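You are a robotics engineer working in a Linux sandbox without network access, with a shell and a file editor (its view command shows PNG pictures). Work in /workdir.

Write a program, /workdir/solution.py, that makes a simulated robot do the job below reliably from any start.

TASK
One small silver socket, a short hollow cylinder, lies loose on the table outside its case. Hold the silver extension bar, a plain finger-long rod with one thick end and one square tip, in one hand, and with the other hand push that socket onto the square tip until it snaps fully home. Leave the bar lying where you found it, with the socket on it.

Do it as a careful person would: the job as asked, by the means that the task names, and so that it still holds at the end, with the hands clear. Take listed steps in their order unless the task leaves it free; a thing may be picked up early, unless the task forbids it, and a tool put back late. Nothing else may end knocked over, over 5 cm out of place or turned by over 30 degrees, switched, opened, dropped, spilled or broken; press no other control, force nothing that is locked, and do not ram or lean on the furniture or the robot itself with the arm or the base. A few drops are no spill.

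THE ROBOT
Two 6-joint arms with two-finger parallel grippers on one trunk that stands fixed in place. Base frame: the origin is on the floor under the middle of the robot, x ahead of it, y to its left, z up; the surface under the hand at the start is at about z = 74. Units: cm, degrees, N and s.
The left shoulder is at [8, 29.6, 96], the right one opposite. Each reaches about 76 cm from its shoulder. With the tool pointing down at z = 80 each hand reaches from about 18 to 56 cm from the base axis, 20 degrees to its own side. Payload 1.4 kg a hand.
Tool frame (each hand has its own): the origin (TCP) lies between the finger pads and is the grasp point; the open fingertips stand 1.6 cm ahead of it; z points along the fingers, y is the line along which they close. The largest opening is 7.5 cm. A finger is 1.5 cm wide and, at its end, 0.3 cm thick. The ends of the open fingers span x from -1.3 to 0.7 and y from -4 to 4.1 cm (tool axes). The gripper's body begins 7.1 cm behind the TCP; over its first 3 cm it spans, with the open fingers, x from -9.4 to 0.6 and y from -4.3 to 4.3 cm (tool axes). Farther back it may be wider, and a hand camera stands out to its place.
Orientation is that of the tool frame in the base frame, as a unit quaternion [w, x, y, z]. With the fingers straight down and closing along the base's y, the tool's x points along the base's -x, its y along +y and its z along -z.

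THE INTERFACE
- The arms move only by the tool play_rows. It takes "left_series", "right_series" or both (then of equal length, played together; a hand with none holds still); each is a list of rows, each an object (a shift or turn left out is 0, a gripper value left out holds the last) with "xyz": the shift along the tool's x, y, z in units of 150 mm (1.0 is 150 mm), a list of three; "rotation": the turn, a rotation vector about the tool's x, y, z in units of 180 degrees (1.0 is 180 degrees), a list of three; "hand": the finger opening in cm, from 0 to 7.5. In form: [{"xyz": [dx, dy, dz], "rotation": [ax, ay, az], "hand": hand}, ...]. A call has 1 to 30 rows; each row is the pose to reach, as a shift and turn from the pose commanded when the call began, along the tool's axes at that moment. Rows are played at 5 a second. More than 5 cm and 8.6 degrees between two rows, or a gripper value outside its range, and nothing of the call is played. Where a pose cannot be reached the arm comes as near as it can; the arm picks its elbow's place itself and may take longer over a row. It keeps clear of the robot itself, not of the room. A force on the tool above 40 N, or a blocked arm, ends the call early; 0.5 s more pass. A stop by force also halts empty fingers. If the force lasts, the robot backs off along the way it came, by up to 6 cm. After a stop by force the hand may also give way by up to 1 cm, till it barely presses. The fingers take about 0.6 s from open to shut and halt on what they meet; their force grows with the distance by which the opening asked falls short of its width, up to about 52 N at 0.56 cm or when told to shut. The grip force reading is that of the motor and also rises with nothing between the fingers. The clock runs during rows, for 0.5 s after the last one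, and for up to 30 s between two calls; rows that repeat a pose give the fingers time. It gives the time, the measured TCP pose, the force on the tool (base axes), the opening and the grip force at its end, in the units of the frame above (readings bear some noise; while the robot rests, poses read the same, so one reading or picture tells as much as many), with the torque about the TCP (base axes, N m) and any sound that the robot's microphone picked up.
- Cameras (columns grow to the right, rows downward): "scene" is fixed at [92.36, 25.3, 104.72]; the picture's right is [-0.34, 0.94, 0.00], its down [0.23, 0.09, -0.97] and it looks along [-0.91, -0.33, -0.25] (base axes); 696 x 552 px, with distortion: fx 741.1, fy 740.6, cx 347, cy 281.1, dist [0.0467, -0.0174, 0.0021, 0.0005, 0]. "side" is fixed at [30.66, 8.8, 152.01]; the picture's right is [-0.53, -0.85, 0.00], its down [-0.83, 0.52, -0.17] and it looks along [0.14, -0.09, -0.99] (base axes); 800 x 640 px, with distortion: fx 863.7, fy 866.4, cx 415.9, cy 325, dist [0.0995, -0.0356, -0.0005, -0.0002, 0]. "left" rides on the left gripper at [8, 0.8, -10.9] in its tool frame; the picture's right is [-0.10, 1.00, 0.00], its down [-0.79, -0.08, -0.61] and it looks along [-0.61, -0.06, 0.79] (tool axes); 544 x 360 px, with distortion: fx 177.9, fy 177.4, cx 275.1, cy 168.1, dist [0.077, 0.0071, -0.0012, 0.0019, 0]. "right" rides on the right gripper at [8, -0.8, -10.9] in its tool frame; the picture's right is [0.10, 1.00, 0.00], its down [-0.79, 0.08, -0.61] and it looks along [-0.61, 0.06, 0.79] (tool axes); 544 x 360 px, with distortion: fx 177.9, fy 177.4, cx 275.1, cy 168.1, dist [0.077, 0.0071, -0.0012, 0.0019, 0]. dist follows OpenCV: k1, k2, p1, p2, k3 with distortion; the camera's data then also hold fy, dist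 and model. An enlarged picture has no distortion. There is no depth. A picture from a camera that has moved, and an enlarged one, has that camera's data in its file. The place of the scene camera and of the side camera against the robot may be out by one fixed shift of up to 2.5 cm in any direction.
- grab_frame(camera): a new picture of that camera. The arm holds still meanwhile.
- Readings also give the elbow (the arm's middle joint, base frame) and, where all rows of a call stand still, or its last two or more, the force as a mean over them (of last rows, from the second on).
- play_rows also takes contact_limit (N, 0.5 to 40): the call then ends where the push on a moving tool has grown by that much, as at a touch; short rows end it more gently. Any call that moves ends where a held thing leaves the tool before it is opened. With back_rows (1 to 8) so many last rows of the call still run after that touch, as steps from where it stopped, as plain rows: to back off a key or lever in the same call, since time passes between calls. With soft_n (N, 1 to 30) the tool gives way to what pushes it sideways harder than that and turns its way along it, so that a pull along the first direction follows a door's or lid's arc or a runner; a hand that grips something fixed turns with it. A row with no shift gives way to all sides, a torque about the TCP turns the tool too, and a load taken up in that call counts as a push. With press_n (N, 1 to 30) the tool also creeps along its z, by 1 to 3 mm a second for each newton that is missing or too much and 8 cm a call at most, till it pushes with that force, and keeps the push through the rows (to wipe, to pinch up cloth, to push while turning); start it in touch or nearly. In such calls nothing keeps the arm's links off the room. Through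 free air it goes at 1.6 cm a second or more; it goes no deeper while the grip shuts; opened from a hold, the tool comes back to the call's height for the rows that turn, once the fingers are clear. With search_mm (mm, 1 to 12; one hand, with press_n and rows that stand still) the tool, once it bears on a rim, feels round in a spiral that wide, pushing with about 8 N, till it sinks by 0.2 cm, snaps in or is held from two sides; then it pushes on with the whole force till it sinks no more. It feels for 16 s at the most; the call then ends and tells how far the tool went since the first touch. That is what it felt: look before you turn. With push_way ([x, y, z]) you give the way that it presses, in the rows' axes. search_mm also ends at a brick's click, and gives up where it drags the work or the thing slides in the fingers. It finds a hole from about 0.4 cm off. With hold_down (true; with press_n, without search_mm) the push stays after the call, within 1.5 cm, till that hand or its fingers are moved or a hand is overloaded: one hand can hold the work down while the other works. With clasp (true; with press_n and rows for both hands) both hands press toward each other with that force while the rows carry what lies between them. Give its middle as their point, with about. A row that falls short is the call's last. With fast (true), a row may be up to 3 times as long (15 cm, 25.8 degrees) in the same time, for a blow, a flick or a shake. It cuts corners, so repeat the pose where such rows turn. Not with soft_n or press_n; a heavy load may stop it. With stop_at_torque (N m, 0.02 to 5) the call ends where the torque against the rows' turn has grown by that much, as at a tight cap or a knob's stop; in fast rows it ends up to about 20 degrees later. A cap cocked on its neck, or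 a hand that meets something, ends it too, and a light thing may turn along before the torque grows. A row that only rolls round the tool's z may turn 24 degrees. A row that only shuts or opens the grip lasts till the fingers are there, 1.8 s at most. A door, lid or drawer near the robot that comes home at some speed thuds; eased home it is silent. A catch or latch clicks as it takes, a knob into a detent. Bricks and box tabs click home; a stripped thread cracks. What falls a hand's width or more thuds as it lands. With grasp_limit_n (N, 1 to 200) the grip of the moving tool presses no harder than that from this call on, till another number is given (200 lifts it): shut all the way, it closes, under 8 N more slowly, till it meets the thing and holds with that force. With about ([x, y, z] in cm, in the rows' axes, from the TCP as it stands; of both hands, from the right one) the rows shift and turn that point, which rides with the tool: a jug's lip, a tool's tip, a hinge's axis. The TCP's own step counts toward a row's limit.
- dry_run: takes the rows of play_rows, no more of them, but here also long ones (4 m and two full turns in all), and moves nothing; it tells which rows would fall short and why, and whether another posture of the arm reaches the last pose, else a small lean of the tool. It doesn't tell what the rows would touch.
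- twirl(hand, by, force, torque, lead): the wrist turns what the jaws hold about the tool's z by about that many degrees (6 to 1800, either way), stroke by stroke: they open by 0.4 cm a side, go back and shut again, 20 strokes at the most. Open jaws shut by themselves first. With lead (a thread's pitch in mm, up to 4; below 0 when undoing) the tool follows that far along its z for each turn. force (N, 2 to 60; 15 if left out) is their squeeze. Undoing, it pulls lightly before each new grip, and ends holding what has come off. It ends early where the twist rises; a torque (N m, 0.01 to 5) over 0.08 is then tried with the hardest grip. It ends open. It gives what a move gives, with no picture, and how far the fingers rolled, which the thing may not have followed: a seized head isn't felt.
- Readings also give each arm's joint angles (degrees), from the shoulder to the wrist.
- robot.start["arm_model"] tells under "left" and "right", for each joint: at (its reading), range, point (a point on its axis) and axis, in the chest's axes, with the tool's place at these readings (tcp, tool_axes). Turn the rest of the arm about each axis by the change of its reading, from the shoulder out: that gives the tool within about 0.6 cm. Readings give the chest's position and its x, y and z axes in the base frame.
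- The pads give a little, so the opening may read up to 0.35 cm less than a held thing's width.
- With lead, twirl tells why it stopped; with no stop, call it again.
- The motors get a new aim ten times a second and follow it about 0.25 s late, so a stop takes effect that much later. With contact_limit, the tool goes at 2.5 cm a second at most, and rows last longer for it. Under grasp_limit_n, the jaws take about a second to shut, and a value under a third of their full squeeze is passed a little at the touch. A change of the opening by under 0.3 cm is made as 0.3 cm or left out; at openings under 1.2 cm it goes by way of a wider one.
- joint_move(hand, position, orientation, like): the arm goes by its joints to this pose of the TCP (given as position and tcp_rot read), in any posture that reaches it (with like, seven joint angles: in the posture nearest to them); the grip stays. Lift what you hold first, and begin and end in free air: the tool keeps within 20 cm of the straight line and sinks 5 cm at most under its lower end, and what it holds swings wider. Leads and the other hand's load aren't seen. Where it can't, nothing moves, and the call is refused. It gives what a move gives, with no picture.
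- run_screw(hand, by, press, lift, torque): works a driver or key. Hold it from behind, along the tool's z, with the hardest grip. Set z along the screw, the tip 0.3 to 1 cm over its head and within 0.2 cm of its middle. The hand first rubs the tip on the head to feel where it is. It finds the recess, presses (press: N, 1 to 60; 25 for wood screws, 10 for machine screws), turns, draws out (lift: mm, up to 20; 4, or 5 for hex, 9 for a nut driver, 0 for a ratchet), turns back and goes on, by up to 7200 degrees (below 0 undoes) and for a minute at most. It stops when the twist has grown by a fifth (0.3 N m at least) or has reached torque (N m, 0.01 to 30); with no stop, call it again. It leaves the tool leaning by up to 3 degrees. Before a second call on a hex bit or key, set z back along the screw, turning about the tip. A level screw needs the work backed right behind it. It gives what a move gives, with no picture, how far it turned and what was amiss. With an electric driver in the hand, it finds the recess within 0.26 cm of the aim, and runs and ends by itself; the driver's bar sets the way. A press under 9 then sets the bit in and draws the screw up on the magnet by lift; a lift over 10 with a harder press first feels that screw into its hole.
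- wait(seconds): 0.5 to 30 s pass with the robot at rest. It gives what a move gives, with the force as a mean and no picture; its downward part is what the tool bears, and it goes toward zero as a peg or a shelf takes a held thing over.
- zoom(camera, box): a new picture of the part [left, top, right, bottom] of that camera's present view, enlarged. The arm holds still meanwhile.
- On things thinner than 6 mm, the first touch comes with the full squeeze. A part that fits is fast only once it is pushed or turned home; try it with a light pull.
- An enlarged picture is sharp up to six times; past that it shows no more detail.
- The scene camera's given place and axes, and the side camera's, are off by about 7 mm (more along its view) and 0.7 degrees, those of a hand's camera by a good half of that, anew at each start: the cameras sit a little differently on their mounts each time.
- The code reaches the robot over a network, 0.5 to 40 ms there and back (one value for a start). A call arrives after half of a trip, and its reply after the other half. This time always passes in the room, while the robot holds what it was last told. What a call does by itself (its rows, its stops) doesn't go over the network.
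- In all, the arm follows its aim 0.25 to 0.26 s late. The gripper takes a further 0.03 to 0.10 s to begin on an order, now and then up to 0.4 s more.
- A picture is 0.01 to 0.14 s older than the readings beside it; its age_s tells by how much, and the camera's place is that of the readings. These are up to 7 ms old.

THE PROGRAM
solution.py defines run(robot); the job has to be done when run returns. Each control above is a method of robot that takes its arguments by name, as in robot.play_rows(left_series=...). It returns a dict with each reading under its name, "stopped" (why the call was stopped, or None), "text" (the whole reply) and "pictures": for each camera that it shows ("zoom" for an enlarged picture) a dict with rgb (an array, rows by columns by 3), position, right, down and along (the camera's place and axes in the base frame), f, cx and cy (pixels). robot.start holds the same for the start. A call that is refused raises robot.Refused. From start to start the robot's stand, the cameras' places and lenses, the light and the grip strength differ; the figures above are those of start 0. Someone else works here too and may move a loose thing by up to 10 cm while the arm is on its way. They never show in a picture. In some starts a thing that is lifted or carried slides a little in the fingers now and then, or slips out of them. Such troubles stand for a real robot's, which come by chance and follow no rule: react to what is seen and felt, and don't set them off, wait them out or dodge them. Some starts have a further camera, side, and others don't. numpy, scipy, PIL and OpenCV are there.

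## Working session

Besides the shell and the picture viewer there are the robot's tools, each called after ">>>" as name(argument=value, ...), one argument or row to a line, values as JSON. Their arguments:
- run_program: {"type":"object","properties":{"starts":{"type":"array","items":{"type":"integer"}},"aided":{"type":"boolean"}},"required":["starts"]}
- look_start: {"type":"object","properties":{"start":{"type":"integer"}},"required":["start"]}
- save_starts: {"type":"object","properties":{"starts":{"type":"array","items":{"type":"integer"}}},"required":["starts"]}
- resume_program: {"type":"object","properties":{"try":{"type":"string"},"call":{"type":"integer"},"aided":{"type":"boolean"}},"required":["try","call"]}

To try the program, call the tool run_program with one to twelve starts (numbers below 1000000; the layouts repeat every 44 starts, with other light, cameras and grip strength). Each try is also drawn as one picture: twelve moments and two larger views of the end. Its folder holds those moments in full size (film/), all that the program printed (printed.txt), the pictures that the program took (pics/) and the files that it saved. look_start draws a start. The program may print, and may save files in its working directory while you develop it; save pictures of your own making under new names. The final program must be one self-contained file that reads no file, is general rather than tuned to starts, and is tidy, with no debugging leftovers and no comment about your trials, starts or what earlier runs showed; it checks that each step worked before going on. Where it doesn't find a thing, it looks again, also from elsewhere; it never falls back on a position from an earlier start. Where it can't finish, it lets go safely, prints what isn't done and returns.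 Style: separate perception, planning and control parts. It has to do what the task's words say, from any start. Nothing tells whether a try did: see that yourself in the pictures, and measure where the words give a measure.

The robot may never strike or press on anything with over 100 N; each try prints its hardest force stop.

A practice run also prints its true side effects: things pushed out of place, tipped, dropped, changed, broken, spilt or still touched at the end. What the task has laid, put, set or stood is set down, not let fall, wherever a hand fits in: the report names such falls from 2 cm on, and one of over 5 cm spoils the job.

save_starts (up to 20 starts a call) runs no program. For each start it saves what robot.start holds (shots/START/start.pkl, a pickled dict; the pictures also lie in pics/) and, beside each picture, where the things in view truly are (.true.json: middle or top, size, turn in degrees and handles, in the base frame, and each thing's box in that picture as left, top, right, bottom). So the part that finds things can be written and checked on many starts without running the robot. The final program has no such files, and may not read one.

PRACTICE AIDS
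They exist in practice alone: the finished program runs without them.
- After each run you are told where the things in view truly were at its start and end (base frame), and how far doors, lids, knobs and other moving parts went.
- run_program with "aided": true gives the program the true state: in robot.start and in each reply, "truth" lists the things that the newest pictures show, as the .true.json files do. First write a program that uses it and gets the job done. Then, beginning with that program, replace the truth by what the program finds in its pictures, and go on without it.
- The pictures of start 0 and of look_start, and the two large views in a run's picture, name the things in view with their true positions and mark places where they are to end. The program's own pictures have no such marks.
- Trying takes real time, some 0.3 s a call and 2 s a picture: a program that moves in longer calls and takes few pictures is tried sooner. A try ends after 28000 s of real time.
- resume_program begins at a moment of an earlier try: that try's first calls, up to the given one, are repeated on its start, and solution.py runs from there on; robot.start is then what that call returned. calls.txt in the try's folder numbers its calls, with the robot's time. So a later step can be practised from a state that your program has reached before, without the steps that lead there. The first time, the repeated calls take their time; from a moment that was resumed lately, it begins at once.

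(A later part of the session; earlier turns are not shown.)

```bash
cd /workdir && cat src/i_job.py
```

```text
# ======================================================================================
# Control: finding, taking and laying down
# ======================================================================================

class Handler:
    """What one hand does with one part."""

    # Height over the grasp, opening, tolerance of the move, and the miss that still lets the hand go on.
    DESCENT = ((9.0, 7.5, 3.0, 4.0), (5.0, 5.5, 0.6, 2.0), (2.5, 4.0, 0.2, 1.0),
               (1.0, 3.4, 0.15, 0.7), (0.3, 3.0, 0.08, 0.5), (0.0, 3.0, 0.08, 0.45))

    def __init__(self, rig, camera, thing):
        self.rig, self.camera, self.thing = rig, camera, thing
        self.hand, self.arm = thing.hand, rig.arms[thing.hand]

    def rise(self, height):
        goal = raised(self.rig.tool(self.hand), height)
        self.rig.move({self.hand: goal}, pace=1.2)
        self.rig.settle(self.hand, goal, 1.2, tries=2)

    def back_off(self, distance):
        """Draws the hand back along the axis of its part."""
        tool = self.rig.commanded[self.hand]
        self.rig.move({self.hand: shifted(tool, -distance * (tool @ hold_pose(self.thing.part))[:3, 2])}, pace=1.2)

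    def clear_table(self, height):
        shortfall = TABLE_Z + 1.3 + height - self.rig.tool(self.hand)[2, 3]
        if shortfall > 2.0:
            self.rise(shortfall)

    def stand_by(self):
        height = 14.0 if self.thing.held is None else CARRY_HEIGHT
        goal = waiting_pose(self.hand, height)
        if apart(self.rig.commanded[self.hand], goal, 10.0) > 2.0:
            self.clear_table(min(height, 9.0))
            self.rig.move({self.hand: goal})

    def sight(self, poses, doubt, rolls=(0.0,), part=None):
        """Looks at the part near some poses in one place; gives the best fit, in the base frame."""
        part, tool = part or self.thing.part, self.rig.tool(self.hand)
        picture = self.camera.look_at(part, inverse(tool) @ poses[0], 1.3 + 2 * doubt)
        fit = NO_FIT
        for depth in (0.0, 1.2):  # a weak fit may be one at a wrong distance, on the reflections inside the outline
            wider = self.camera.locate(picture, part, inverse(tool) @ poses, self.rig.opening(self.hand),
                                       (doubt, doubt, min(1.0 + 5 * (doubt + depth), 5.0), 6.0, depth), rolls)
            fit = wider if wider.score > fit.score + 0.04 else fit
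            if fit.score > 0.5:
                break
        return fit._replace(pose=tool @ fit.pose)

    def sight_either_way(self, lying, doubt):
        part = self.thing.part
        return self.sight([lying, reversed_pose(part, lying)], doubt, part.rolls())

    def survey(self):
        """The likeliest fit of the part in the camera's present view of the table, in the base frame."""
        camera, part, tool, opening = self.camera, self.thing.part, self.rig.tool(self.hand), self.rig.opening(self.hand)
        camera.calibrate(opening)
        eye, fits = tool @ camera.mount, []
        for spot in glinting_spots(camera.zoom([camera.matrix[0, 2], 0.0], 2.5), eye, part):
            picture = camera.zoom(*camera.framing(transform(inverse(tool), [spot]), part.length / 2 + 1.5))
            fits.append(camera.locate(picture, part, inverse(tool) @ rough_poses(picture, eye, part, spot),
                                      opening, (0.2, 0.25, 5.0, 10.0, 1.8), part.rolls()[::2]))
        fit = max(fits, key=lambda fit: fit.score, default=NO_FIT)
        return fit._replace(pose=tool @ fit.pose)

    def candidates(self):
        """Poses at which the part may lie, as seen from one lookout after another."""
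        place, self.thing.place = self.thing.place, None
        for lookout in lookouts(self.arm, place):
            self.clear_table(9.0)
            self.rig.move({self.hand: lookout}, 7.5, 3.5)
            fit = self.survey()
            if fit.score > SEEN - 0.1:
                fit = self.sight_either_way(levelled(self.thing.part, fit.pose), 0.8)
            if fit.score > SEEN - 0.05:
                yield levelled(self.thing.part, fit.pose)

    def approach(self, lying, wanted):
        """Brings the open fingers round the part, looking at each step; tells the hold, or None if the part is lost."""
        rig, part, step = self.rig, self.thing.part, 0
        for tries in range(len(self.DESCENT) + 7):
            height, opening, tolerance, allowed = self.DESCENT[step]
            if step < 2:
                hold = reaching_hold(self.arm, part, lying, wanted)
            if hold is None:
                return None
            before = rig.tool(self.hand)
            rig.reach(self.hand, grasp_pose(part, lying, hold, height), tolerance, opening, 0.4 + 0.25 * height)
            doubt = min(0.15 + 0.12 * apart(before, rig.tool(self.hand), 10.0), 1.7)
            if step == 0:
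                self.camera.calibrate(rig.opening(self.hand))
            fit = self.sight_either_way(lying, doubt) if step < 2 else self.sight([lying], doubt)
            if fit.score < SEEN:
                return None
            lying = self.thing.place = fit.pose
            miss = apart(rig.tool(self.hand), grasp_pose(part, lying, hold, height), 4.0)
            step += miss < allowed + 0.1 * (tries - step)  # the table may keep a fingertip from going lower
            if step == len(self.DESCENT):
                return hold
        return None

    def take(self, wanted):
        """Finds the part and shuts the fingers on it."""
        thing = self.thing
        thing.hold = next(filter(None, (self.approach(lying, wanted) for lying in self.candidates())), None)
        if thing.hold is None:
            raise Setback(f"the {thing.part.name} was not found within reach")
        roll = roll_in_hand(inverse(self.rig.tool(self.hand)) @ thing.place)
        thing.held = hold_pose(thing.part, thing.hold) @ screw(roll)
        self.rig.grip(self.hand, 0.0, 6)

    def has_lost_it(self):
        """Notes where the held part is, and whether the fingers have shut on nothing."""
        thing = self.thing
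        if thing.held is not None:
            thing.place = self.rig.tool(self.hand) @ thing.held
            if self.rig.opening(self.hand) < thing.part.radius:
                thing.held = thing.hold = None
        return thing.held is None

    def check_hold(self):
        """Measures how the part lies in the fingers."""
        thing = self.thing
        if self.has_lost_it():
            raise Setback(f"the {thing.part.name} is not in the fingers")
        fit = self.sight([thing.place], 0.35, np.radians([-15, 0, 15]))
        if fit.score > SEEN:
            thing.held = inverse(self.rig.tool(self.hand)) @ fit.pose
        if fit.score < SEEN or (thing.hold and apart(unrolled(thing.held), hold_pose(thing.part, thing.hold), 2.0) > 1.0):
            thing.hold = None

    def lay_down(self, lying, cant=0.0):
        thing, hand = self.thing, self.hand
        goal = release_pose(thing, lying, cant)
        self.clear_table(CARRY_HEIGHT)
        self.rig.move({hand: raised(goal, CARRY_HEIGHT)})
        self.rig.reach(hand, raised(goal, 1.2), 0.15)
        self.rig.lower(hand, 1.2)
        thing.held, thing.hold, thing.place = None, None, lying
        for opening in (1.9, 2.4, 3.2):
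            self.rig.grip(hand, opening, 3)
        self.rise(5.5)


# ======================================================================================
# Control: joining the parts
# ======================================================================================

class Joiner:
    """What both hands do together."""

    PRELOAD, OFFSET, TILT = 2.5, 0.32, (-8.5, 8.5)  # of the tip as it lands on the socket: N, cm and degrees
    SWEEPS = (((2.3, 0.3), 0.0), ((0.6, 2.3), 0.0), ((2.3, 1.0), 3.0), ((1.0, 2.3), -3.0), ((1.2, 1.2), 0.0))
    EASING = touch(4, PRELOAD), touch(2, PRELOAD)  # depths compare only under the same load

    def __init__(self, rig, cameras, bar, socket):
        self.rig, self.cameras, self.bar, self.socket = rig, cameras, bar, socket
        self.pair = self.pressing = None

    def meet(self):
        """Brings the hands into each other's view, twisted so that the two squares agree."""
        rig, bar, socket = self.rig, self.bar, self.socket
        for _ in range(3):
            meeting = Meeting(rig.arms, bar, socket)
            distant = meeting.tools(16.0, meeting.ASIDE)
            for hand in sorted(HANDS, key=lambda hand: SIDE[hand] * rig.commanded[hand][1, 3]):
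                rig.move({hand: distant[hand]})
            rig.move(meeting.tools(5.0, meeting.ASIDE))
            self.pair = Pair(rig, self.cameras, bar, socket)
            self.pair.look(HEX_ROLLS)
            if abs(Meeting.twist_for(bar, socket) - meeting.twist) < 10 * DEGREE:
                return
            rig.move(distant)
        raise Setback("the roll of the squares is not clear")

    def line_up(self):
        """Brings the socket's square hole in front of the tip."""
        socket = self.socket
        for gap, tolerance, drift in ((4.0, 0.4, 0.6), (1.5, 0.2, 0.15)):
            self.rig.reach(socket.hand, self.pair.socket_tool(gap), tolerance, point=on_axis(socket.held, SOCKET.length))
            self.pair.loosen_skew(drift, 3 * drift)
            self.pair.look()
        self.pressing = Pressing(self.rig, self.pair)

    def press(self, *legs):
        self.rig.play(self.pressing.paths(*legs))
        return self.pair.misfit()

    def land(self):
        """Sets the tip down tilted and off centre, so that one corner dips into the hole; gives the gap then read."""
        stance = {"offset": self.OFFSET, "turn": (*self.TILT, 0.0)}
        for _ in range(7):
            misfit = self.press(touch(6, gap=1.5, **stance), touch(5, **stance), touch(4, self.PRELOAD, **stance))
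            self.pressing.trim[8] -= 0.85 * misfit[5]
            if misfit[:2].min() > 0.09 and misfit[:2].max() < 0.62:
                return misfit[2]
            self.pressing.trim[3:5] += 0.85 * (self.OFFSET - misfit[:2])
        raise Setback("the tip could not be set on the socket")

    def engage(self):
        """Slides the dipped corner to the hole's corner, straightens up, and tries whether the tip goes deeper."""
        rim = self.land()
        misfit = self.press(*[touch(4, self.PRELOAD, side, turn=(*self.TILT, roll)) for side, roll in self.SWEEPS])
        if np.abs(misfit[:2]).max() < 0.4:
            misfit = self.press(touch(10, 3.5, (1.0, 1.0)), touch(3, 5.0), touch(3, 8.0), touch(2, 8.0), *self.EASING)
            if misfit[2] < rim - 0.12 and np.abs(misfit[:2]).max() < 0.45:
                return
        misfit = self.press(touch(8, gap=1.5))
        if misfit[2] > 0.6 or np.abs(misfit[:2]).max() > 0.45:  # a tip that is in the hole does not come away so lightly
            raise Setback("the tip did not find the hole")

    def push(self, force, angle):
        """One firm, rocking push; gives the gap read after it."""
        return self.press(touch(7, force), *rocking(force, angle), touch(5, 8.0), *self.EASING)[2]

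    def press_home(self):
        """Pushes till the socket is heard to snap, tries it with a light pull, and seats it again."""
        for force, angle in ((19.0, 4.0), (24.0, 6.0), (27.0, 7.0)):
            pressed = self.push(force, angle)
            if self.rig.snapped:
                break
        pull = [touch(1, -4.0)] if self.rig.snapped else rocking(-4.0, 5.0)  # rocking frees a socket that only jams
        self.rig.snapped = self.press(touch(4, -4.0), *pull)[2] < pressed + 1.8
        if not self.rig.snapped:
            raise Setback("the socket did not snap home")
        self.push(14.0, 3.0)
        self.press(touch(3))


# ======================================================================================
# Control: the job
# ======================================================================================

class Job:
    TRIES = 16

    def __init__(self, robot):
        self.rig = Rig(robot)
        self.cameras = {hand: Camera(robot, hand, self.rig.reported(hand)) for hand in HANDS}
        self.bar, self.socket = Thing(BAR, "left"), Thing(SOCKET, "right")
        self.handlers = {thing.hand: Handler(self.rig, self.cameras[thing.hand], thing)
                         for thing in (self.bar, self.socket)}
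        self.home = self.home_hold = None
        self.joinings = 0

    def fetch(self, thing, wanted):
        """Gets a part into its hand with the wanted hold, by way of a handier place if need be."""
        handler = self.handlers[thing.hand]
        for _ in range(3):
            if serves(thing.hold, wanted):
                return
            self.handlers[OTHER[thing.hand]].stand_by()
            if thing.held is not None:
                handler.lay_down(handy_place(handler.arm, thing, wanted))
            handler.take(wanted)
            if thing is self.bar and self.home is None:
                self.home, self.home_hold = thing.place, thing.hold
            handler.rise(CARRY_HEIGHT)
            handler.check_hold()
        if not serves(thing.hold, wanted):
            raise Setback(f"the {thing.part.name} is not held well")

    def join(self):
        self.joinings += 1
        for thing in (self.bar, self.socket):
            if self.joinings % 4 == 0:  # the present holds may be what keeps the parts from fitting
                thing.hold = None
            self.fetch(thing, WORKING_HOLD)
        joiner = Joiner(self.rig, self.cameras, self.bar, self.socket)
        joiner.meet()
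        joiner.line_up()
        joiner.engage()
        joiner.press_home()

    def take_stock(self):
        """Finds out what the hands hold, leaves a fitted socket to the bar, and takes the hands apart."""
        rig, bar, socket = self.rig, self.bar, self.socket
        bar_handler, socket_handler = self.handlers[bar.hand], self.handlers[socket.hand]
        bar.part = FITTED_BAR if rig.snapped else BAR
        bar_is_loose, socket_is_loose = bar_handler.has_lost_it(), socket_handler.has_lost_it()
        if rig.snapped and not socket_is_loose:
            if bar_is_loose:
                bar_handler.back_off(4.0)
                bar_handler.stand_by()
                socket_handler.lay_down(lying_at(SOCKET, socket.place[:2, 3], heading_of(socket.place)))
            else:
                socket.held = socket.hold = None
                rig.grip(socket.hand, 4.0, 5)
        for distance in (5.0, 3.0):
            if apart(*map(rig.tool, HANDS), 0.0) < 14.0:
                socket_handler.back_off(distance)
        for handler in self.handlers.values():
            if handler.thing.held is not None:
                handler.check_hold()

    def put_back(self):
        """Lays the bar where it was found, and looks whether it lies there with the socket on it."""
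        bar, handler = self.bar, self.handlers[self.bar.hand]
        self.fetch(bar, self.home_hold)
        self.handlers[self.socket.hand].stand_by()
        handler.lay_down(self.home, self.home_hold.cant)
        fitted, bare = (handler.sight([self.home], 1.0, BAR.rolls(), part) for part in (FITTED_BAR, BAR))
        if bare.score > max(fitted.score + 0.12, CLEARLY_SEEN):
            self.rig.snapped = False
            raise Setback("the socket has come off the bar")
        if fitted.score < SEEN - 0.05 or apart(upright(fitted.pose), upright(self.home), 5.0) > 2.5:
            raise Setback("the bar does not lie where it was found")

    def let_go(self):
        """Lays down whatever is still held, and takes both hands clear."""
        for thing in (self.socket, self.bar):
            handler = self.handlers[thing.hand]
            if not handler.has_lost_it():
                self.handlers[OTHER[thing.hand]].stand_by()
                if thing is self.bar and serves(thing.hold, self.home_hold):
                    handler.lay_down(self.home, self.home_hold.cant)
                else:
                    handler.lay_down(handy_place(handler.arm, thing, WORKING_HOLD))
        for handler in self.handlers.values():
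            handler.stand_by()

    def work(self):
        self.take_stock()
        if not self.rig.snapped:
            self.join()
            self.take_stock()
        self.put_back()


def persist(steps, tries):
    """Runs the steps till they get through, and tells whether they did."""
    for _ in range(tries):
        try:
            for step in steps:
                step()
            return True
        except (Setback, ValueError, cv2.error) as setback:  # a fit that breaks down is a setback too
            print("Setback:", setback)
    return False


def run(robot):
    job = Job(robot)
    done = persist([job.work], Job.TRIES)
    persist([job.take_stock, job.let_go], 4)
    if done:
        print("The socket is on the bar, and the bar lies where it was found.")
    elif job.rig.snapped:
        print("Not done: the socket is on the bar, but the bar was not seen back in its place.")
    else:
        print("Not done: the socket is not on the bar.")
```

```bash
cd /workdir && ls dev runs/044_start45 | head -80; grep -E "^take |held|FAULT|PRINT|fit #" runs/044_start44/log.txt | cut -c1-220 | head -120
```

```text
dev:
a1.py
a10.py
a11.py
a12.py
a13.py
a14.py
a2.py
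a3.pkl
a3.py
a4.py
a5.py
a6.py
a7.py
a8.pkl
a8.py
a9.py
base.py
batch.py
build.sh
cant.py
collect.py
cover.py
ctl.py
e1.py
e10.py
e11.py
e12.py
e2.py
e3.py
e4.py
e5.py
e6.py
e7.py
e8.py
e9.py
faults.py
faults_now.py
firstlook.py
fit.py
fit2.py
full.py
full_old.py
hooks.py
kin.py
lag.py
lib.py
m.py
mk.sh
mkfaults.py
pair.py
plot.py
r1.py
r2.py
replay.py
res.py
rimlog.py
rimtest.py
skew.py
skew2.py
st.py
t1.py
t2.py
t3.py
t4.py
t5.py
t6.py
x1.py
x2.py
x3.py
y1.py
z1.py
z2.py
z3.py

runs/044_start45:
calls.txt
film
film.png
log.txt
take #1 t=3.8 left
  fit #3 fingers 0.63 roll 0 d [-0.16  0.62  0.12] [0. 0. 0.]
  fit #5 bar 0.44 roll 120 d [-0.02  0.24  1.03] [11.6 -1.   1. ]
  fit #5 bar 0.42 roll 60 d [-0.03 -0.99  2.01] [-3.1 -0.2  1.3]
  fit #5 bar 0.39 roll 120 d [ 0.1  -0.26  0.39] [11.7 -7.2 10.7]
  fit #5 bar 0.44 roll 60 d [ 0.01 -0.3   0.11] [  3.2  12.1 -11.5]
  fit #6 bar 0.15 roll 90 d [ 0.   -0.08  1.03] [ 5.6 10.3  3.9]
  fit #6 bar 0.14 roll 90 d [0.17 0.53 0.07] [8.8 1.3 4.9]
  fit #6 bar 0.08 roll 0 d [-0.11 -0.1   0.39] [1.8 2.  0.4]
  fit #6 bar 0.06 roll 150 d [ 0.11 -0.04  0.12] [0.3 2.5 6.3]
  fit #7 bar 0.34 roll 30 d [-1.02 -0.26  2.56] [ 0.8 -8.1 -2.3]
  fit #7 bar 0.22 roll 120 d [-0.09  0.08  0.25] [-3.6  1.4  0.8]
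  fit #7 bar 0.21 roll 150 d [ 0.23  0.2  -0.53] [ 5.2  4.4 15.4]
  fit #7 bar 0.20 roll 120 d [-0.4  -0.16  0.81] [-0.6 -2.9  5.5]
  fit #8 bar 0.52 roll 60 d [ 0.05 -0.04  0.08] [1.3 0.4 0.9]
  fit #8 bar 0.43 roll 75 d [ 0.03 -0.26 -0.29] [ 4.2  1.5 -0.4]
  fit #10 fingers 0.58 roll 0 d [-0.16  0.54  0.17] [0. 0. 0.]
  fit #11 bar 0.51 roll 165 d [0.26 0.12 0.7 ] [ 2.2  1.9 -1.8]
  fit #11 bar 0.38 roll 15 d [0.22 0.13 0.29] [ 5.2 -0.2 -5.3]
  fit #13 bar 0.59 roll 0 d [-0.1   0.08  0.36] [-0.4 -0.9 -1. ]
  fit #13 bar 0.39 roll 0 d [-0.07  0.34 -0.07] [-2.6 -1.7 -2.5]
  fit #16 bar 0.60 roll 0 d [-0.02  0.13 -0.15] [ 0.4 -0.2 -0.2]
  fit #20 bar 0.63 roll 0 d [ 0.03 -0.06 -0.06] [0.  0.2 0.1]
  fit #24 bar 0.65 roll 0 d [ 0.06 -0.02 -0.14] [0.2 0.2 0.3]
  fit #33 bar 0.65 roll 0 d [-0.05 -0.    0.06] [0.1 0.  0.3]
  fit #37 bar 0.67 roll 0 d [ 0.03 -0.24  0.08] [0.3 1.1 0.3]
  held left [ 0.13 -0.02  0.19] [ 0.   0.2 -1.1] roll 165 0
FAULT displace (44, 8) 90 2
take #50 t=72.3 left
  fit #53 fingers 0.71 roll 0 d [-0.16  0.55  0.17] [0. 0. 0.]
  fit #55 bar 0.46 roll 60 d [ 0.2  -0.3   1.36] [19.6  2.1 -0.2]
  fit #55 bar 0.38 roll 120 d [-0.01 -0.44  1.  ] [9.4 4.1 0.5]
  fit #55 bar 0.34 roll 0 d [ 0.21 -0.31  1.4 ] [3.  1.  8.9]
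  fit #55 bar 0.40 roll 60 d [ 0.23 -0.64  1.26] [ 19.3 -13.9   9.2]
  fit #56 bar 0.11 roll 150 d [-0.06  0.02  0.34] [3.6 1.  2.7]
  fit #56 bar 0.12 roll 120 d [ 0.05  0.08 -0.91] [6.3 4.7 4. ]
  fit #56 bar 0.07 roll 30 d [-0.24  0.13 -1.09] [ 3.4  3.  -2.1]
  fit #56 bar 0.06 roll 30 d [-0.09 -0.11  0.71] [-0.3 -1.4  2.3]
  fit #57 bar 0.49 roll 75 d [-0.01 -0.09  0.01] [6.7 0.3 0.6]
  fit #57 bar 0.37 roll 90 d [-0.34 -0.26 -0.51] [ 5.4 -1.8  3.3]
  fit #57 bar 0.49 roll 75 d [-0.01 -0.09  0.01] [5.5 0.7 0.7]
  fit #57 bar 0.38 roll 0 d [-0.34 -0.24 -0.55] [ 5.3 -1.8  3.3]
  fit #59 fingers 0.76 roll 0 d [-0.16  0.54  0.18] [0.  0.  0.1]
  fit #60 bar 0.47 roll 90 d [-0.06  0.09  3.48] [-5.3 -3.8 -0.3]
  fit #60 bar 0.43 roll 90 d [ 0.03  0.87 -0.33] [-5.  -1.   0.8]
  fit #60 bar 0.50 roll 0 d [-0.08  0.09  3.47] [-5.3 -4.2 -1.3]
  fit #60 bar 0.43 roll 90 d [-0.18 -0.78  2.44] [-7.2 -2.7 -1.1]
  fit #62 bar 0.49 roll 105 d [ 0.01  0.54 -0.29] [-7.4 -3.8 -4.3]
  fit #62 bar 0.46 roll 90 d [-0.13 -0.67 -0.93] [-2.7 -2.1 -2.2]
  fit #62 bar 0.49 roll 15 d [ 0.01  0.54 -0.3 ] [-7.3 -3.9 -4.3]
  fit #62 bar 0.45 roll 0 d [-0.13 -0.65 -0.97] [-2.6 -1.6 -1.7]
  fit #71 bar 0.51 roll 0 d [0.27 0.41 0.53] [-2.5 -0.9  0.4]
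  fit #80 bar 0.50 roll 0 d [0.01 0.19 0.35] [-0.7  0.   0.5]
  fit #89 bar 0.52 roll 0 d [-0.01 -0.    0.05] [-0.5  1.   0.6]
  fit #98 bar 0.51 roll 0 d [-0.01 -0.    0.03] [-0.3  0.9  0.5]
  fit #107 bar 0.52 roll 0 d [0.   0.   0.05] [-0.5 -1.6 -1.1]
  fit #116 bar 0.53 roll 0 d [0.02 0.05 0.1 ] [-0.  -0.3 -0.1]
  fit #125 bar 0.52 roll 0 d [ 0.01 -0.02  0.03] [-0.4 -0.3 -0.3]
  fit #134 bar 0.53 roll 0 d [ 0.   -0.01  0.01] [-0.6 -0.  -0.1]
  fit #143 bar 0.54 roll 0 d [0.01 0.02 0.02] [-0.1 -0.   0. ]
  fit #152 bar 0.53 roll 0 d [0.01 0.04 0.06] [0.4 0.  0.1]
  fit #161 bar 0.53 roll 0 d [-0.01 -0.02  0.01] [-0.3 -0.1 -0.1]
  fit #165 fingers 0.67 roll 0 d [-0.16  0.56  0.19] [0. 0. 0.]
  fit #167 bar 0.44 roll 0 d [ 0.04 -0.3   0.82] [-11.5  -4.   -9.5]
  fit #167 bar 0.37 roll 0 d [-0.41  0.38 -0.7 ] [ -6.3  -8.4 -13. ]
  fit #167 bar 0.22 roll 90 d [ 0.15 -0.3  -0.23] [  4.    0.3 -14.1]
  fit #167 bar 0.15 roll 90 d [-0.15  0.53 -0.36] [ 7.6  0.1 13. ]
  fit #168 bar 0.17 roll 90 d [-0.14 -0.06  0.92] [ 5.2 13.3  9.6]
  fit #168 bar 0.13 roll 120 d [0.13 0.07 0.69] [3.1 4.5 5.5]
  fit #168 bar 0.09 roll 150 d [-0.19  0.18  0.47] [ 1.8 -2.  -8. ]
  fit #168 bar 0.06 roll 90 d [-0.49 -1.59  2.4 ] [ 1.7 -2.4 -6.6]
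  fit #169 bar 0.21 roll 90 d [-1.56 -0.03  3.8 ] [ 3.2 -2.   6.8]
  fit #169 bar 0.18 roll 60 d [-1.44 -0.38  2.71] [-0.6 -4.3 -4.7]
  fit #169 bar 0.17 roll 60 d [-1.04  0.02  1.3 ] [-10.7  -6.    6.5]
  fit #169 bar 0.16 roll 30 d [-0.5   0.32  0.98] [-1.5 -2.4  4. ]
  fit #170 bar 0.46 roll 0 d [ 0.07 -0.05  0.03] [-9.8 -3.9 -6.9]
  fit #170 bar 0.37 roll 105 d [-0.01  0.33 -0.42] [1.3 1.  1.7]
  fit #170 bar 0.46 roll 0 d [ 0.07 -0.04  0.01] [-9.8 -4.  -7.1]
  fit #170 bar 0.37 roll 105 d [-0.01  0.34 -0.44] [1.1 0.8 1.2]
  fit #173 fingers 0.76 roll 0 d [-0.16  0.53  0.21] [0.  0.  0.1]
  fit #174 bar 0.46 roll 90 d [0.5  0.26 4.14] [ -7.5 -10.3  -6.8]
  fit #174 bar 0.41 roll 15 d [0.53 1.04 0.04] [-4.9 -4.5 -3.1]
  fit #174 bar 0.47 roll 0 d [0.5  0.25 4.17] [ -7.7 -10.4  -6.7]
  fit #174 bar 0.41 roll 15 d [0.54 1.05 0.02] [-4.8 -4.5 -3. ]
  fit #176 bar 0.51 roll 165 d [ 0.17  0.88 -0.81] [ 2.9 -5.7 -3.6]
  fit #176 bar 0.45 roll 15 d [-0.08 -0.76 -0.89] [ 0.7 -5.9 -5.6]
  fit #179 bar 0.49 roll 0 d [-0.09 -0.3  -0.58] [-2.9 -1.1 -2. ]
  fit #179 bar 0.50 roll 0 d [-0.08 -0.3  -0.57] [-3.1 -0.8 -2.3]
  fit #183 bar 0.44 roll 0 d [-0.02  0.27 -0.12] [ 1.4 -1.6 -0.8]
  fit #183 bar 0.49 roll 0 d [-0.13  0.    0.69] [-7.7 -8.3 -6.2]
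  fit #192 bar 0.47 roll 0 d [0.26 0.25 0.69] [-0.6  0.2  0.9]
  fit #192 bar 0.50 roll 0 d [0.25 0.19 0.88] [-2.7 -0.1  0.5]
  fit #201 bar 0.49 roll 0 d [0.03 0.12 0.2 ] [-0.6 -0.2 -0.1]
  fit #201 bar 0.50 roll 0 d [0.02 0.07 0.41] [-2.8 -1.5 -1.1]
  fit #210 bar 0.48 roll 0 d [-0.03 -0.02  0.02] [-1.   0.6  0.5]
  fit #210 bar 0.48 roll 0 d [-0.03 -0.03  0.03] [-1.7  1.6  1. ]
  fit #219 bar 0.49 roll 0 d [0.01 0.07 0.12] [ 0.3 -0.2 -0.4]
  fit #219 bar 0.50 roll 0 d [0.01 0.05 0.2 ] [-0.3 -1.9 -1.5]
  fit #228 bar 0.49 roll 0 d [ 0.03 -0.05  0.  ] [-0.6 -0.3  0.1]
  fit #228 bar 0.48 roll 0 d [ 0.04 -0.06  0.08] [-2.  -0.2 -0.4]
  fit #237 bar 0.50 roll 0 d [-0.02  0.02  0.02] [-0.2  0.1 -0.4]
  fit #237 bar 0.49 roll 0 d [-0.03  0.    0.07] [-1.1 -0.9 -0.8]
  fit #246 bar 0.50 roll 0 d [0.01 0.01 0.05] [ 0.3 -0.9 -0.3]
  fit #255 bar 0.49 roll 0 d [-0.01 -0.02 -0.01] [-0.7 -0.3 -0.3]
  fit #255 bar 0.49 roll 0 d [-0.02 -0.03 -0.01] [-1.3 -0.3 -0.2]
  fit #264 bar 0.49 roll 0 d [-0.01  0.01  0.01] [ 0.1 -0.3 -0.1]
  fit #264 bar 0.50 roll 0 d [-0.01 -0.04  0.26] [-3.  -4.2 -2.4]
  fit #268 fingers 0.78 roll 0 d [-0.16  0.56  0.16] [0. 0. 0.]
  fit #270 bar 0.43 roll 0 d [0.15 0.06 0.94] [-9.  -6.5 -6.6]
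  fit #270 bar 0.33 roll 120 d [-0.47  0.26 -1.62] [16.4  3.   1.6]
  fit #270 bar 0.19 roll 90 d [ 0.61 -0.1   0.37] [ 1.4 -6.3 14.8]
  fit #270 bar 0.28 roll 0 d [-0.19 -0.05  0.19] [ -7.6   1.1 -16.7]
  fit #271 bar 0.44 roll 165 d [-0.    0.01  0.01] [2.1 0.3 0.5]
  fit #271 bar 0.36 roll 15 d [-0.1  -0.02 -0.05] [ 4.2 -1.4 -0.6]
  fit #271 bar 0.44 roll 165 d [ 0.02 -0.01  0.09] [1.7 0.3 0.4]
  fit #271 bar 0.36 roll 105 d [-0.24  0.08 -0.65] [ 3.5 -3.6 -1.7]
  fit #274 fingers 0.75 roll 0 d [-0.16  0.54  0.19] [0.  0.  0.1]
  fit #275 bar 0.50 roll 105 d [ 0.15 -0.23  3.6 ] [-5.1 -4.3 -3.8]
  fit #275 bar 0.43 roll 0 d [ 0.13  0.58 -0.11] [-4.1  3.9 -1.6]
  fit #275 bar 0.51 roll 15 d [ 0.2  -0.03  2.93] [ 0.3 -4.1 -3.5]
```

```bash
cd /workdir && cat dev/hooks.py; cat dev/mkfaults.py; cat dev/faults_now.py
```

```text
# ---- development hooks
import pickle, time, sys, builtins
np.set_printoptions(precision=2, suppress=True, linewidth=200)
LOG = []
def log(*a):
    LOG.append(' '.join(str(x) for x in a)); open('log.txt', 'a').write(LOG[-1] + '\n')
class Proxy:
    def __init__(s, robot, calls=0):
        s._r = robot; s.calls = calls; s.start = robot.start; s.Refused = robot.Refused; s.truth = {}; s.clock = 0; s.trace = []
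    def __getattr__(s, name):
        f = getattr(s._r, name)
        def call(**kw):
            r = f(**kw); s.calls += 1; s.clock = r.get('clock', s.clock)
            for t in r.get('truth') or []:
                if t['name'] in ('extension bar', '10 mm socket'): s.truth[t['name']] = t
            if name == 'zoom' and r.get('truth'):
                tt = [(t['name'][:3], t.get('centre'), t.get('yaw'), t.get('tilt')) for t in r['truth'] if t['name'] in ('extension bar', '10 mm socket')]
                if tt: log(f'  truth #{s.calls} t={s.clock}', tt)
            ex = [l for l in r['text'].split('\n') if l and not l.startswith(('left_', 'right_', 'clock', 'chest', 'right joints allow', 'left joints allow'))]
            if name != 'zoom':
                s.trace.append((s.calls, {k: v for k, v in r.items() if k not in ('pictures', 'truth', 'text')}))
                if ex or r['stopped']: log(f'#{s.calls} t={s.clock}', r['stopped'], [e[:200] for e in ex])
            return r
        return call
PX = [None]
_fit_shape = fit_shape
_Picture_init = Picture.__init__
def _pinit(self, data): _Picture_init(self, data); self.call = PX[0].calls if PX[0] else 0
Picture.__init__ = _pinit
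def resumed(robot, path):
    import re
    PX[0] = Proxy(robot, int(re.search(r'state_(\d+)', path).group(1))); st = Unpick(open('/workdir/runs/' + path, 'rb')).load(); JOB[0] = st[0]; return st
def fit_shape(picture, shape, expected, covariance, pivot=0.0, hides=None, rolls=(0.0,), horizon=False):
    t = time.process_time(); fit, roll = _fit_shape(picture, shape, expected, covariance, pivot, hides, rolls, horizon)
    if not hasattr(picture, 'fits'): picture.fits = []
    picture.fits.append((shape, fit, hides))
    im = cv2.resize(cv2.cvtColor(picture.rgb, cv2.COLOR_RGB2BGR), None, fx=1.5, fy=1.5, interpolation=cv2.INTER_CUBIC)
    best = {}
    for sh, f, h in picture.fits:
        k = getattr(sh, 'name', 'fingers')
        if k not in best or f.score > best[k][1].score: best[k] = (sh, f, h)
    for i, (sh, f, h) in enumerate(best.values()):
        e = Search(picture, sh, f.pose, np.eye(6), 0, h, False).edges(f.pose)
        for p in picture.pixels(transform(f.pose, e.points)):
            if np.abs(p).max() < 5000: cv2.circle(im, tuple(int(v) for v in ((p + .5) * 1.5 - .5) * 4), 4, (0, 255, 0) if i == 0 else (0, 0, 255), -1, cv2.LINE_AA, 2)
    cv2.putText(im, ' '.join(f'{f.score:.2f}' for _, f, _ in picture.fits), (5, 530), 0, .9, (255, 0, 255), 2)
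    cv2.imwrite(f'o{picture.call:03d}.jpg', im)
    d = steps_from(expected @ screw(roll), pivot, fit.pose)
    log(f'  fit #{picture.call} {getattr(shape, "name", "fingers")} {fit.score:.2f} roll {np.degrees(roll):.0f} d {d[:3]} {np.degrees(d[3:]).round(1)}')
    return fit, roll
_spots = glinting_spots
def glinting_spots(picture, eye, part, *a, **k):
    S = _spots(picture, eye, part, *a, **k); log(f'  spots #{PX[0].calls} {part.name}', [p[:2].tolist() for p in S]); return S
def brief(pair):
    m = pair.misfit(); return f'{m[:3]} {np.degrees(m[3:]).round(1)}'
_look = Pair.look
def look(self, *a, **k):
    before = brief(self)
    try: _look(self, *a, **k)
    finally: log(f' look #{PX[0].calls} {before} -> {brief(self)}')
Pair.look = look
class Pick(pickle.Pickler):
    def persistent_id(s, o):
        if isinstance(o, Proxy): return 'robot'
        for n in ('BAR', 'SOCKET', 'FITTED_BAR'):
            if o is globals()[n]: return n
        if isinstance(o, type) and globals().get(o.__name__) is o: return o.__name__
class Unpick(pickle.Unpickler):
    def persistent_load(s, n): return PX[0] if n == 'robot' else globals()[n]
def checkpoint(name, *state):
    try: Pick(open(f'state_{PX[0].calls}_{name}.pkl', 'wb')).dump(state)
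    except Exception as e: log('no checkpoint', repr(e))
JOB = [None]
_job_init = Job.__init__
def _ji(self, robot): _job_init(self, robot); JOB[0] = self
Job.__init__ = _ji
def traced(cls, name):
    f = getattr(cls, name)
    def g(self, *a, **k):
        log(f'{name} #{PX[0].calls} t={PX[0].clock}', getattr(self, 'hand', '')); checkpoint(name, JOB[0], self, *a)
        r = f(self, *a, **k)
        if name == 'check_hold' and self.thing.held is not None:
            d = steps_from(hold_pose(self.thing.part), 0, unrolled(self.thing.held)); log('  held', self.hand, d[:3], np.degrees(d[3:]).round(1), 'roll', round(np.degrees(roll_in_hand(self.thing.held))), self.thing.hold and HOLDS.index(self.thing.hold))
        return r
    setattr(cls, name, g)
for _c, _ns in ((Handler, 'take check_hold lay_down'), (Joiner, 'meet engage press_home'), (Job, 'take_stock put_back')):
    for _n in _ns.split(): traced(_c, _n)
def print(*a): log('PRINT', f'#{PX[0].calls}', *a); builtins.print(*[str(x)[:90] for x in a])
_run = run
def run(robot):
    PX[0] = Proxy(robot)
    try: _run(PX[0])
    finally:
        pickle.dump(PX[0].trace, open('trace.pkl', 'wb')); log('end', PX[0].calls, PX[0].clock, 'cpu', round(time.process_time()))
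CUR = [None]
_pressing_init = Pressing.__init__
def _pi(self, rig, pair): _pressing_init(self, rig, pair); CUR[0] = (self, pair); self.fresh = False; log('  pressing from', brief(pair))
Pressing.__init__ = _pi
_paths = Pressing.paths
def _pp(self, *legs): self.fresh = True; self.legs = legs; return _paths(self, *legs)
Pressing.paths = _pp
_play = Rig.play
def _pl(self, *a, **k):
    _play(self, *a, **k)
    if CUR[0] and CUR[0][0].fresh:
        pr, pair = CUR[0]; pr.fresh = False
        log(f'  press #{PX[0].calls} F {pr.last[:3]} trim {pr.trim[3:6]} -> {brief(pair)}')
Rig.play = _pl
import sys,pickle
F=eval(sys.argv[1]); out={}
for s,f in F.items():
    d=pickle.load(open(f'/workdir/shots/{s}/start.pkl','rb')); out[tuple(d['right_position'])+tuple(d['left_position'])]=f
assert len(out)==len(F)
open('/workdir/dev/faults_now.py','w').write(open('/workdir/dev/faults.py').read().replace('FAULT_LIST',repr(out)))


# ---- fault injection (development only): the fault is chosen by the start's right-hand position
import os
FAULTS = {(26.15, -7.28, 98.62, 34.72, 18.61, 94.43): ('bar', (44, 8), 90), (37.51, -11.93, 92.13, 37.79, 23.4, 91.87): ('bar', (46, 12), 170), (29.57, -15.18, 101.87, 31.74, 9.89, 97.41): ('bar', (58, -5), -90), (31.77, -9.93, 95.33, 30.19, 14.12, 100.85): ('socket', (54, -3), 180), (31.18, -11.52, 96.6, 30.62, 13.51, 97.69): 'bar at engage', (33.99, -20.25, 92.06, 32.16, 8.69, 92.2): 'bar on way home', (30.5, -13.49, 97.06, 25.5, 9.29, 99.87): 'bar after snap', (30.51, -13.56, 97.97, 36.44, 15.23, 92.16): 'socket at engage'}
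def pick_fault():
    os.makedirs('/tmp/faultclaims', exist_ok=True)
    key = tuple(PX[0].start['right_position']) + tuple(PX[0].start['left_position'])
    return FAULTS[key] if key in FAULTS else None
def drop(rig, hand):
    rig.grip(hand, 3.0, 3); rig.grip(hand, 0.0, 4); log('FAULT drop', hand); raise Setback('injected drop')
def once(cls, name, before=None, after=None):
    f = getattr(cls, name); state = [True]
    def g(self, *a, **k):
        if before and state[0]: state[0] = False; before(self)
        r = f(self, *a, **k)
        if after and state[0]: state[0] = False; after(self)
        return r
    setattr(cls, name, g)
def displace(job, thing, xy, heading):
    h = job.handlers[thing.hand]; job.handlers[OTHER[thing.hand]].stand_by()
    h.take(WORKING_HOLD); h.rise(3.0); h.check_hold()
    goal = lying_at(thing.part, xy, heading * DEGREE)
    hold = reaching_hold(h.arm, thing.part, goal, WORKING_HOLD); log('FAULT displace', xy, heading, hold and HOLDS.index(hold))
    if not serves(thing.hold, hold):
        h.lay_down(handy_place(h.arm, thing, hold)); h.take(hold); h.rise(3.0); h.check_hold()
    h.lay_down(goal, hold.cant); thing.place = None; h.stand_by(); log('FAULT displaced')
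_work = Job.work
def work(self):
    if not hasattr(self, 'faulted'):
        self.faulted = True; fault = pick_fault(); builtins.print('fault', fault)
        if fault == 'socket at meet': once(Joiner, 'line_up', before=lambda s: drop(s.rig, 'right'))
        if fault == 'bar at engage': once(Joiner, 'engage', after=lambda s: drop(s.rig, 'left'))
        if fault == 'socket at engage': once(Joiner, 'engage', after=lambda s: drop(s.rig, 'right'))
        if fault == 'bar after snap': once(Joiner, 'press_home', after=lambda s: drop(s.rig, 'left'))
        if fault == 'bar on way home': once(Job, 'put_back', before=lambda s: drop(s.rig, 'left'))
        if fault == 'bar at line up': once(Joiner, 'engage', before=lambda s: drop(s.rig, 'left'))
        if isinstance(fault, tuple): displace(self, getattr(self, fault[0]), fault[1], fault[2])
    _work(self)
Job.work = work
```

```bash
cd /workdir && sed -n '/^take #50/,/fit #165/p' runs/044_start44/log.txt | grep -v "^  fit" | cut -c1-260 | head -90; ls runs/044_start44 | head -30
```

```text
take #50 t=72.3 left
  truth #53 t=78.4 [('ext', [37.7, 7.9, 74.7], 136.0, 92), ('10 ', [44.7, -5.0, 74.8], -90.0, 90)]
  truth #54 t=78.4 [('ext', [37.7, 7.9, 74.7], 136.0, 92), ('10 ', [44.7, -5.0, 74.8], -90.0, 90)]
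  spots #54 bar [[37.0, 8.75], [43.25, -3.75]]
  truth #55 t=78.4 [('ext', [37.7, 7.9, 74.7], 136.0, 92), ('10 ', [44.7, -5.0, 74.8], -90.0, 90)]
  truth #56 t=78.4 [('ext', [37.7, 7.9, 74.7], 136.0, 92), ('10 ', [44.7, -5.0, 74.8], -90.0, 90)]
  truth #57 t=78.4 [('ext', [37.7, 7.9, 74.7], 136.0, 92), ('10 ', [44.7, -5.0, 74.8], -90.0, 90)]
  truth #59 t=94.7 [('ext', [37.7, 7.9, 74.7], 136.0, 92), ('10 ', [44.7, -5.0, 74.8], -90.0, 90)]
  truth #60 t=94.7 [('ext', [37.7, 7.9, 74.7], 136.0, 92), ('10 ', [44.7, -5.0, 74.8], -90.0, 90)]
  truth #62 t=103.6 [('ext', [37.7, 7.9, 74.7], 136.0, 92), ('10 ', [44.7, -5.0, 74.8], -90.0, 90)]
  truth #71 t=117.1 [('ext', [37.7, 7.9, 74.7], 136.0, 92), ('10 ', [44.7, -5.0, 74.8], -90.0, 90)]
  truth #80 t=125.6 [('ext', [37.7, 7.9, 74.7], 136.0, 92), ('10 ', [44.7, -5.0, 74.8], -90.0, 90)]
  truth #89 t=134.5 [('ext', [37.7, 7.9, 74.7], 136.0, 92), ('10 ', [44.7, -5.0, 74.8], -90.0, 90)]
  truth #98 t=143.5 [('ext', [37.7, 7.9, 74.7], 136.0, 92), ('10 ', [44.7, -5.0, 74.8], -90.0, 90)]
  truth #107 t=152.3 [('ext', [37.7, 7.9, 74.7], 136.0, 92), ('10 ', [44.7, -5.0, 74.8], -90.0, 90)]
  truth #116 t=161.3 [('ext', [37.7, 7.9, 74.7], 136.0, 92), ('10 ', [44.7, -5.0, 74.8], -90.0, 90)]
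  truth #125 t=170.2 [('ext', [37.7, 7.9, 74.7], 136.0, 92), ('10 ', [44.7, -5.0, 74.8], -90.0, 90)]
  truth #134 t=179.1 [('ext', [37.7, 7.9, 74.7], 136.0, 92), ('10 ', [44.7, -5.0, 74.8], -90.0, 90)]
  truth #143 t=188.1 [('ext', [37.7, 7.9, 74.7], 136.0, 92), ('10 ', [44.7, -5.0, 74.8], -90.0, 90)]
  truth #152 t=196.9 [('ext', [37.7, 7.9, 74.7], 136.0, 92), ('10 ', [44.7, -5.0, 74.8], -90.0, 90)]
  truth #161 t=205.8 [('ext', [37.7, 7.9, 74.7], 136.0, 92), ('10 ', [44.7, -5.0, 74.8], -90.0, 90)]
  truth #165 t=216.9 [('ext', [37.7, 7.9, 74.7], 136.0, 92), ('10 ', [44.7, -5.0, 74.8], -90.0, 90)]
calls.txt
film
film.png
log.txt
o003.jpg
o005.jpg
o006.jpg
o007.jpg
o008.jpg
o010.jpg
o011.jpg
o013.jpg
o016.jpg
o020.jpg
o024.jpg
o033.jpg
o037.jpg
o053.jpg
o055.jpg
o056.jpg
o057.jpg
o059.jpg
o060.jpg
o062.jpg
o071.jpg
o080.jpg
o089.jpg
o098.jpg
o107.jpg
o116.jpg
```

```bash
cd /workdir && cat src/h_rig.py; grep -E "^take |held|FAULT|PRINT|^lay_down" runs/044_start44/log.txt | cut -c1-200; echo; grep -E "^take |held|FAULT|PRINT|^lay_down" runs/044_start45/log.txt | cut -c1-200
```

```text
# ======================================================================================
# Control: the arms
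# ======================================================================================

class Rig:
    """Both arms: what they were told, what they read, and the moves that the job is made of."""

    FRICTION = np.radians([0.2, 0.8, 0.3, 0.4, 0.4, 0.4])  # by which a joint stops short of its command
    FINEST = np.radians([0.025, 0.025, 0.03, 0.05, 0.06, 0.12])  # joint errors that are left alone

    def __init__(self, robot):
        self.robot, self.reading, self.snapped = robot, robot.start, False
        self.arms = {hand: Arm(robot.start, hand) for hand in HANDS}
        self.commanded = {hand: self.reported(hand) for hand in HANDS}
        self.lag = {hand: np.outer([-1, 1], self.FRICTION) for hand in HANDS}

    def reported(self, hand):
        w, x, y, z = self.reading[hand + "_tcp_rot"]
        return frame(Rotation.from_quat([x, y, z, w]).as_matrix(), self.reading[hand + "_position"])

    def angles(self, hand):
        """The joint angles, with their rounding reduced by means of the pose reading."""
        angles = np.radians(self.reading[hand + "_joint angles"])[self.arms[hand].used]
        tool, jacobian, _ = self.arms[hand].chain(angles)
        weights = 1 / np.repeat([0.012, 0.0008, 0.0006, 0.0006], 3)
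        error = np.r_[steps_from(tool, 0.0, self.reported(hand)), np.zeros(6)]
        return angles + least_squares(np.vstack([jacobian, np.eye(6)]) * weights[:, None], error * weights)

    def tool(self, hand):
        return self.arms[hand].pose(self.angles(hand))

    def opening(self, hand):
        return self.reading[hand + "_width"]

    def rows(self, hand, poses, opening):
        steps = steps_from(np.eye(4), 0.0, inverse(self.commanded[hand]) @ poses)
        grip = {} if opening is None else {"hand": float(opening)}
        return [{"xyz": (step[:3] / 15).tolist(), "rotation": (step[3:] / np.pi).tolist(), **grip} for step in steps]

    def call(self, control, **arguments):
        try:
            self.reading = control(**arguments)
        except self.robot.Refused as refusal:
            raise Setback(f"a move was refused: {refusal}") from refusal
        self.snapped |= "snap" in self.reading["text"]
        if self.reading["stopped"]:
            self.commanded = {hand: self.reported(hand) for hand in HANDS}
            raise Setback(self.reading["stopped"].split(";")[0])

    def anchor(self):
        """Commands the arms to stay where they are, so that their command is known again."""
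        self.commanded = {hand: self.reported(hand) for hand in HANDS}
        reading = self.reading
        for hand in HANDS:
            self.call(self.robot.joint_move, hand=hand, position=reading[hand + "_position"],
                      orientation=reading[hand + "_tcp_rot"], like=reading[hand + "_joint angles"])

    def play(self, paths, opening=None):
        """Plays the hands' paths together; a shorter one waits at its end."""
        count = max(len(path) for path in paths.values())
        for first in range(0, count, 30):
            numbers = np.arange(first, min(first + 30, count))
            pieces = {hand: np.asarray(path)[np.minimum(numbers, len(path) - 1)] for hand, path in paths.items()}
            self.call(self.robot.play_rows,
                      **{hand + "_series": self.rows(hand, piece, opening) for hand, piece in pieces.items()})
            if "out of reach" in self.reading["text"]:
                self.anchor()
                raise Setback("an arm fell short of its path")
            self.commanded.update({hand: piece[-1] for hand, piece in pieces.items()})

    def move(self, goals, opening=None, pace=2.5):
        paths = {hand: route(self.arms[hand], self.commanded[hand], goal, pace) for hand, goal in goals.items()}
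        self.play({hand: [*path, path[-1]] for hand, path in paths.items()}, opening)

    def grip(self, hand, opening, rows=4):
        self.play({hand: [self.commanded[hand]] * rows}, opening)

    def correction(self, hand, goal, point):
        """The error of a point of the tool, and joint steps against it that spare the stiffest joint."""
        tool, jacobian, _ = self.arms[hand].chain(self.angles(hand), point)
        error = np.r_[transform(goal, point) - transform(tool, point), turn_between(tool, goal)]
        weights = np.repeat([1.0, 2.0, 0.05, 0.05], 3)
        system, wanted = np.vstack([jacobian, np.eye(6)]) * weights[:, None], np.r_[error, np.zeros(6)] * weights
        steps = least_squares(system, wanted)
        if abs(steps[1]) < 0.6 * DEGREE:
            steps = np.insert(least_squares(np.delete(system, 1, 1), wanted), 1, 0.0)
        return error, steps

    def settle(self, hand, goal, tolerance, point=(0.0, 0.0, 0.0), tries=7):
        """Brings a point of the tool to its goal against the joints' friction, which it learns."""
        lag = self.lag[hand]
        for _ in range(tries):
            error, steps = self.correction(hand, goal, point)
            if np.linalg.norm(error[:3]) < tolerance and np.linalg.norm(error[3:]) < 1.5 * DEGREE:
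                return
            before, moving, ways = self.angles(hand), np.abs(steps) > self.FINEST, (steps > 0).astype(int)
            command = before + np.where(moving, steps + lag[ways, np.arange(6)], lag.mean(0))
            self.move({hand: self.arms[hand].pose(command)}, pace=1.5)
            after = self.angles(hand)
            for joint in np.flatnonzero(moving):
                way = np.sign(steps[joint])
                if (after[joint] - before[joint]) * way > 0.06 * DEGREE:
                    lag[ways[joint], joint] += (command[joint] - after[joint] - lag[ways[joint], joint]) / 2
                else:
                    lag[ways[joint], joint] += way * 0.075 * DEGREE
            np.clip(lag, -3 * self.FRICTION, 3 * self.FRICTION, out=lag)

    def reach(self, hand, goal, tolerance, opening=None, pace=2.5, point=(0.0, 0.0, 0.0)):
        self.move({hand: goal}, opening, pace)
        self.settle(hand, goal, tolerance, point)

    def lower(self, hand, expected):
        """Lowers the hand by about this much, and on till the table stops it."""
        self.move({hand: raised(self.commanded[hand], -expected)}, pace=0.4)
        for _ in range(6):
            height = self.tool(hand)[2, 3]
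            self.move({hand: raised(self.commanded[hand], -0.5)}, pace=0.3)
            if self.tool(hand)[2, 3] > height - 0.2:
                return
take #1 t=3.8 left
  held left [ 0.13 -0.02  0.19] [ 0.   0.2 -1.1] roll 165 0
FAULT displace (44, 8) 90 2
lay_down #37 t=49.9 left
take #50 t=72.3 left
  held left [-1.27 -0.12  0.93] [ 53.7  -0.8 170.2] roll -171 2
lay_down #584 t=736.8 left
FAULT displaced
take #602 t=764.5 left
  held left [-1.71  0.02  0.37] [ -50.1   -0.3 -172.2] roll 81 2
lay_down #644 t=826.7 left
take #657 t=846.8 left
  held left [ 0.1  -0.02  0.14] [ 0.   0.  -0.8] roll 26 0
take #699 t=906.3 right
  held right [ 0.07 -0.01  0.03] [-0.  -0.2 -0.3] roll 62 0
  held left [0.17 0.01 0.01] [-0.   0.9  0.2] roll 28 0
lay_down #772 t=1019.1 left
take #787 t=1044.0 left
  held left [-1.62  0.07  0.48] [ 51.2  -0.3 171.8] roll -116 2
lay_down #828 t=1105.7 left
PRINT #848 The socket is on the bar, and the bar lies where it was found.

take #1 t=3.8 left
  held left [ 0.06 -0.01  0.25] [-0.   0.   0.7] roll 167 0
FAULT displace (46, 12) 170 2
lay_down #48 t=61.6 left
take #60 t=82.0 left
  held left [-1.68 -0.01  0.47] [ 49.7  -0.5 171.8] roll 72 2
lay_down #101 t=141.0 left
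FAULT displaced
take #117 t=169.1 left
PRINT #460 Setback: the bar was not found within reach
take #460 t=608.9 left
PRINT #996 Setback: the bar was not found within reach
take #996 t=1253.1 left
PRINT #1447 Setback: the bar was not found within reach
take #1447 t=1802.8 left
PRINT #1891 Setback: the bar was not found within reach
take #1891 t=2367.5 left
PRINT #2427 Setback: the bar was not found within reach
take #2427 t=3009.0 left
PRINT #2966 Setback: the bar was not found within reach
take #2966 t=3636.6 left
  held left [-1.03  0.03  0.64] [ 47.1  -1.2 170.9] roll 164 2
lay_down #3038 t=3723.7 left
take #3054 t=3748.9 left
  held left [ 0.13 -0.02  0.14] [-0.   0.2  0.3] roll 15 0
take #3107 t=3818.9 right
  held right [ 0.02 -0.01  0.03] [ 0.   0.1 -0.5] roll 60 0
  held left [ 0.16 -0.01  0.07] [ 0.   0.9 -0.1] roll 16 0
lay_down #3182 t=3929.5 left
take #3199 t=3955.8 left
  held left [-1.62 -0.01  0.48] [ 50.1  -0.3 172.2] roll -133 2
lay_down #3247 t=4019.8 left
PRINT #3269 The socket is on the bar, and the bar lies where it was found.
```

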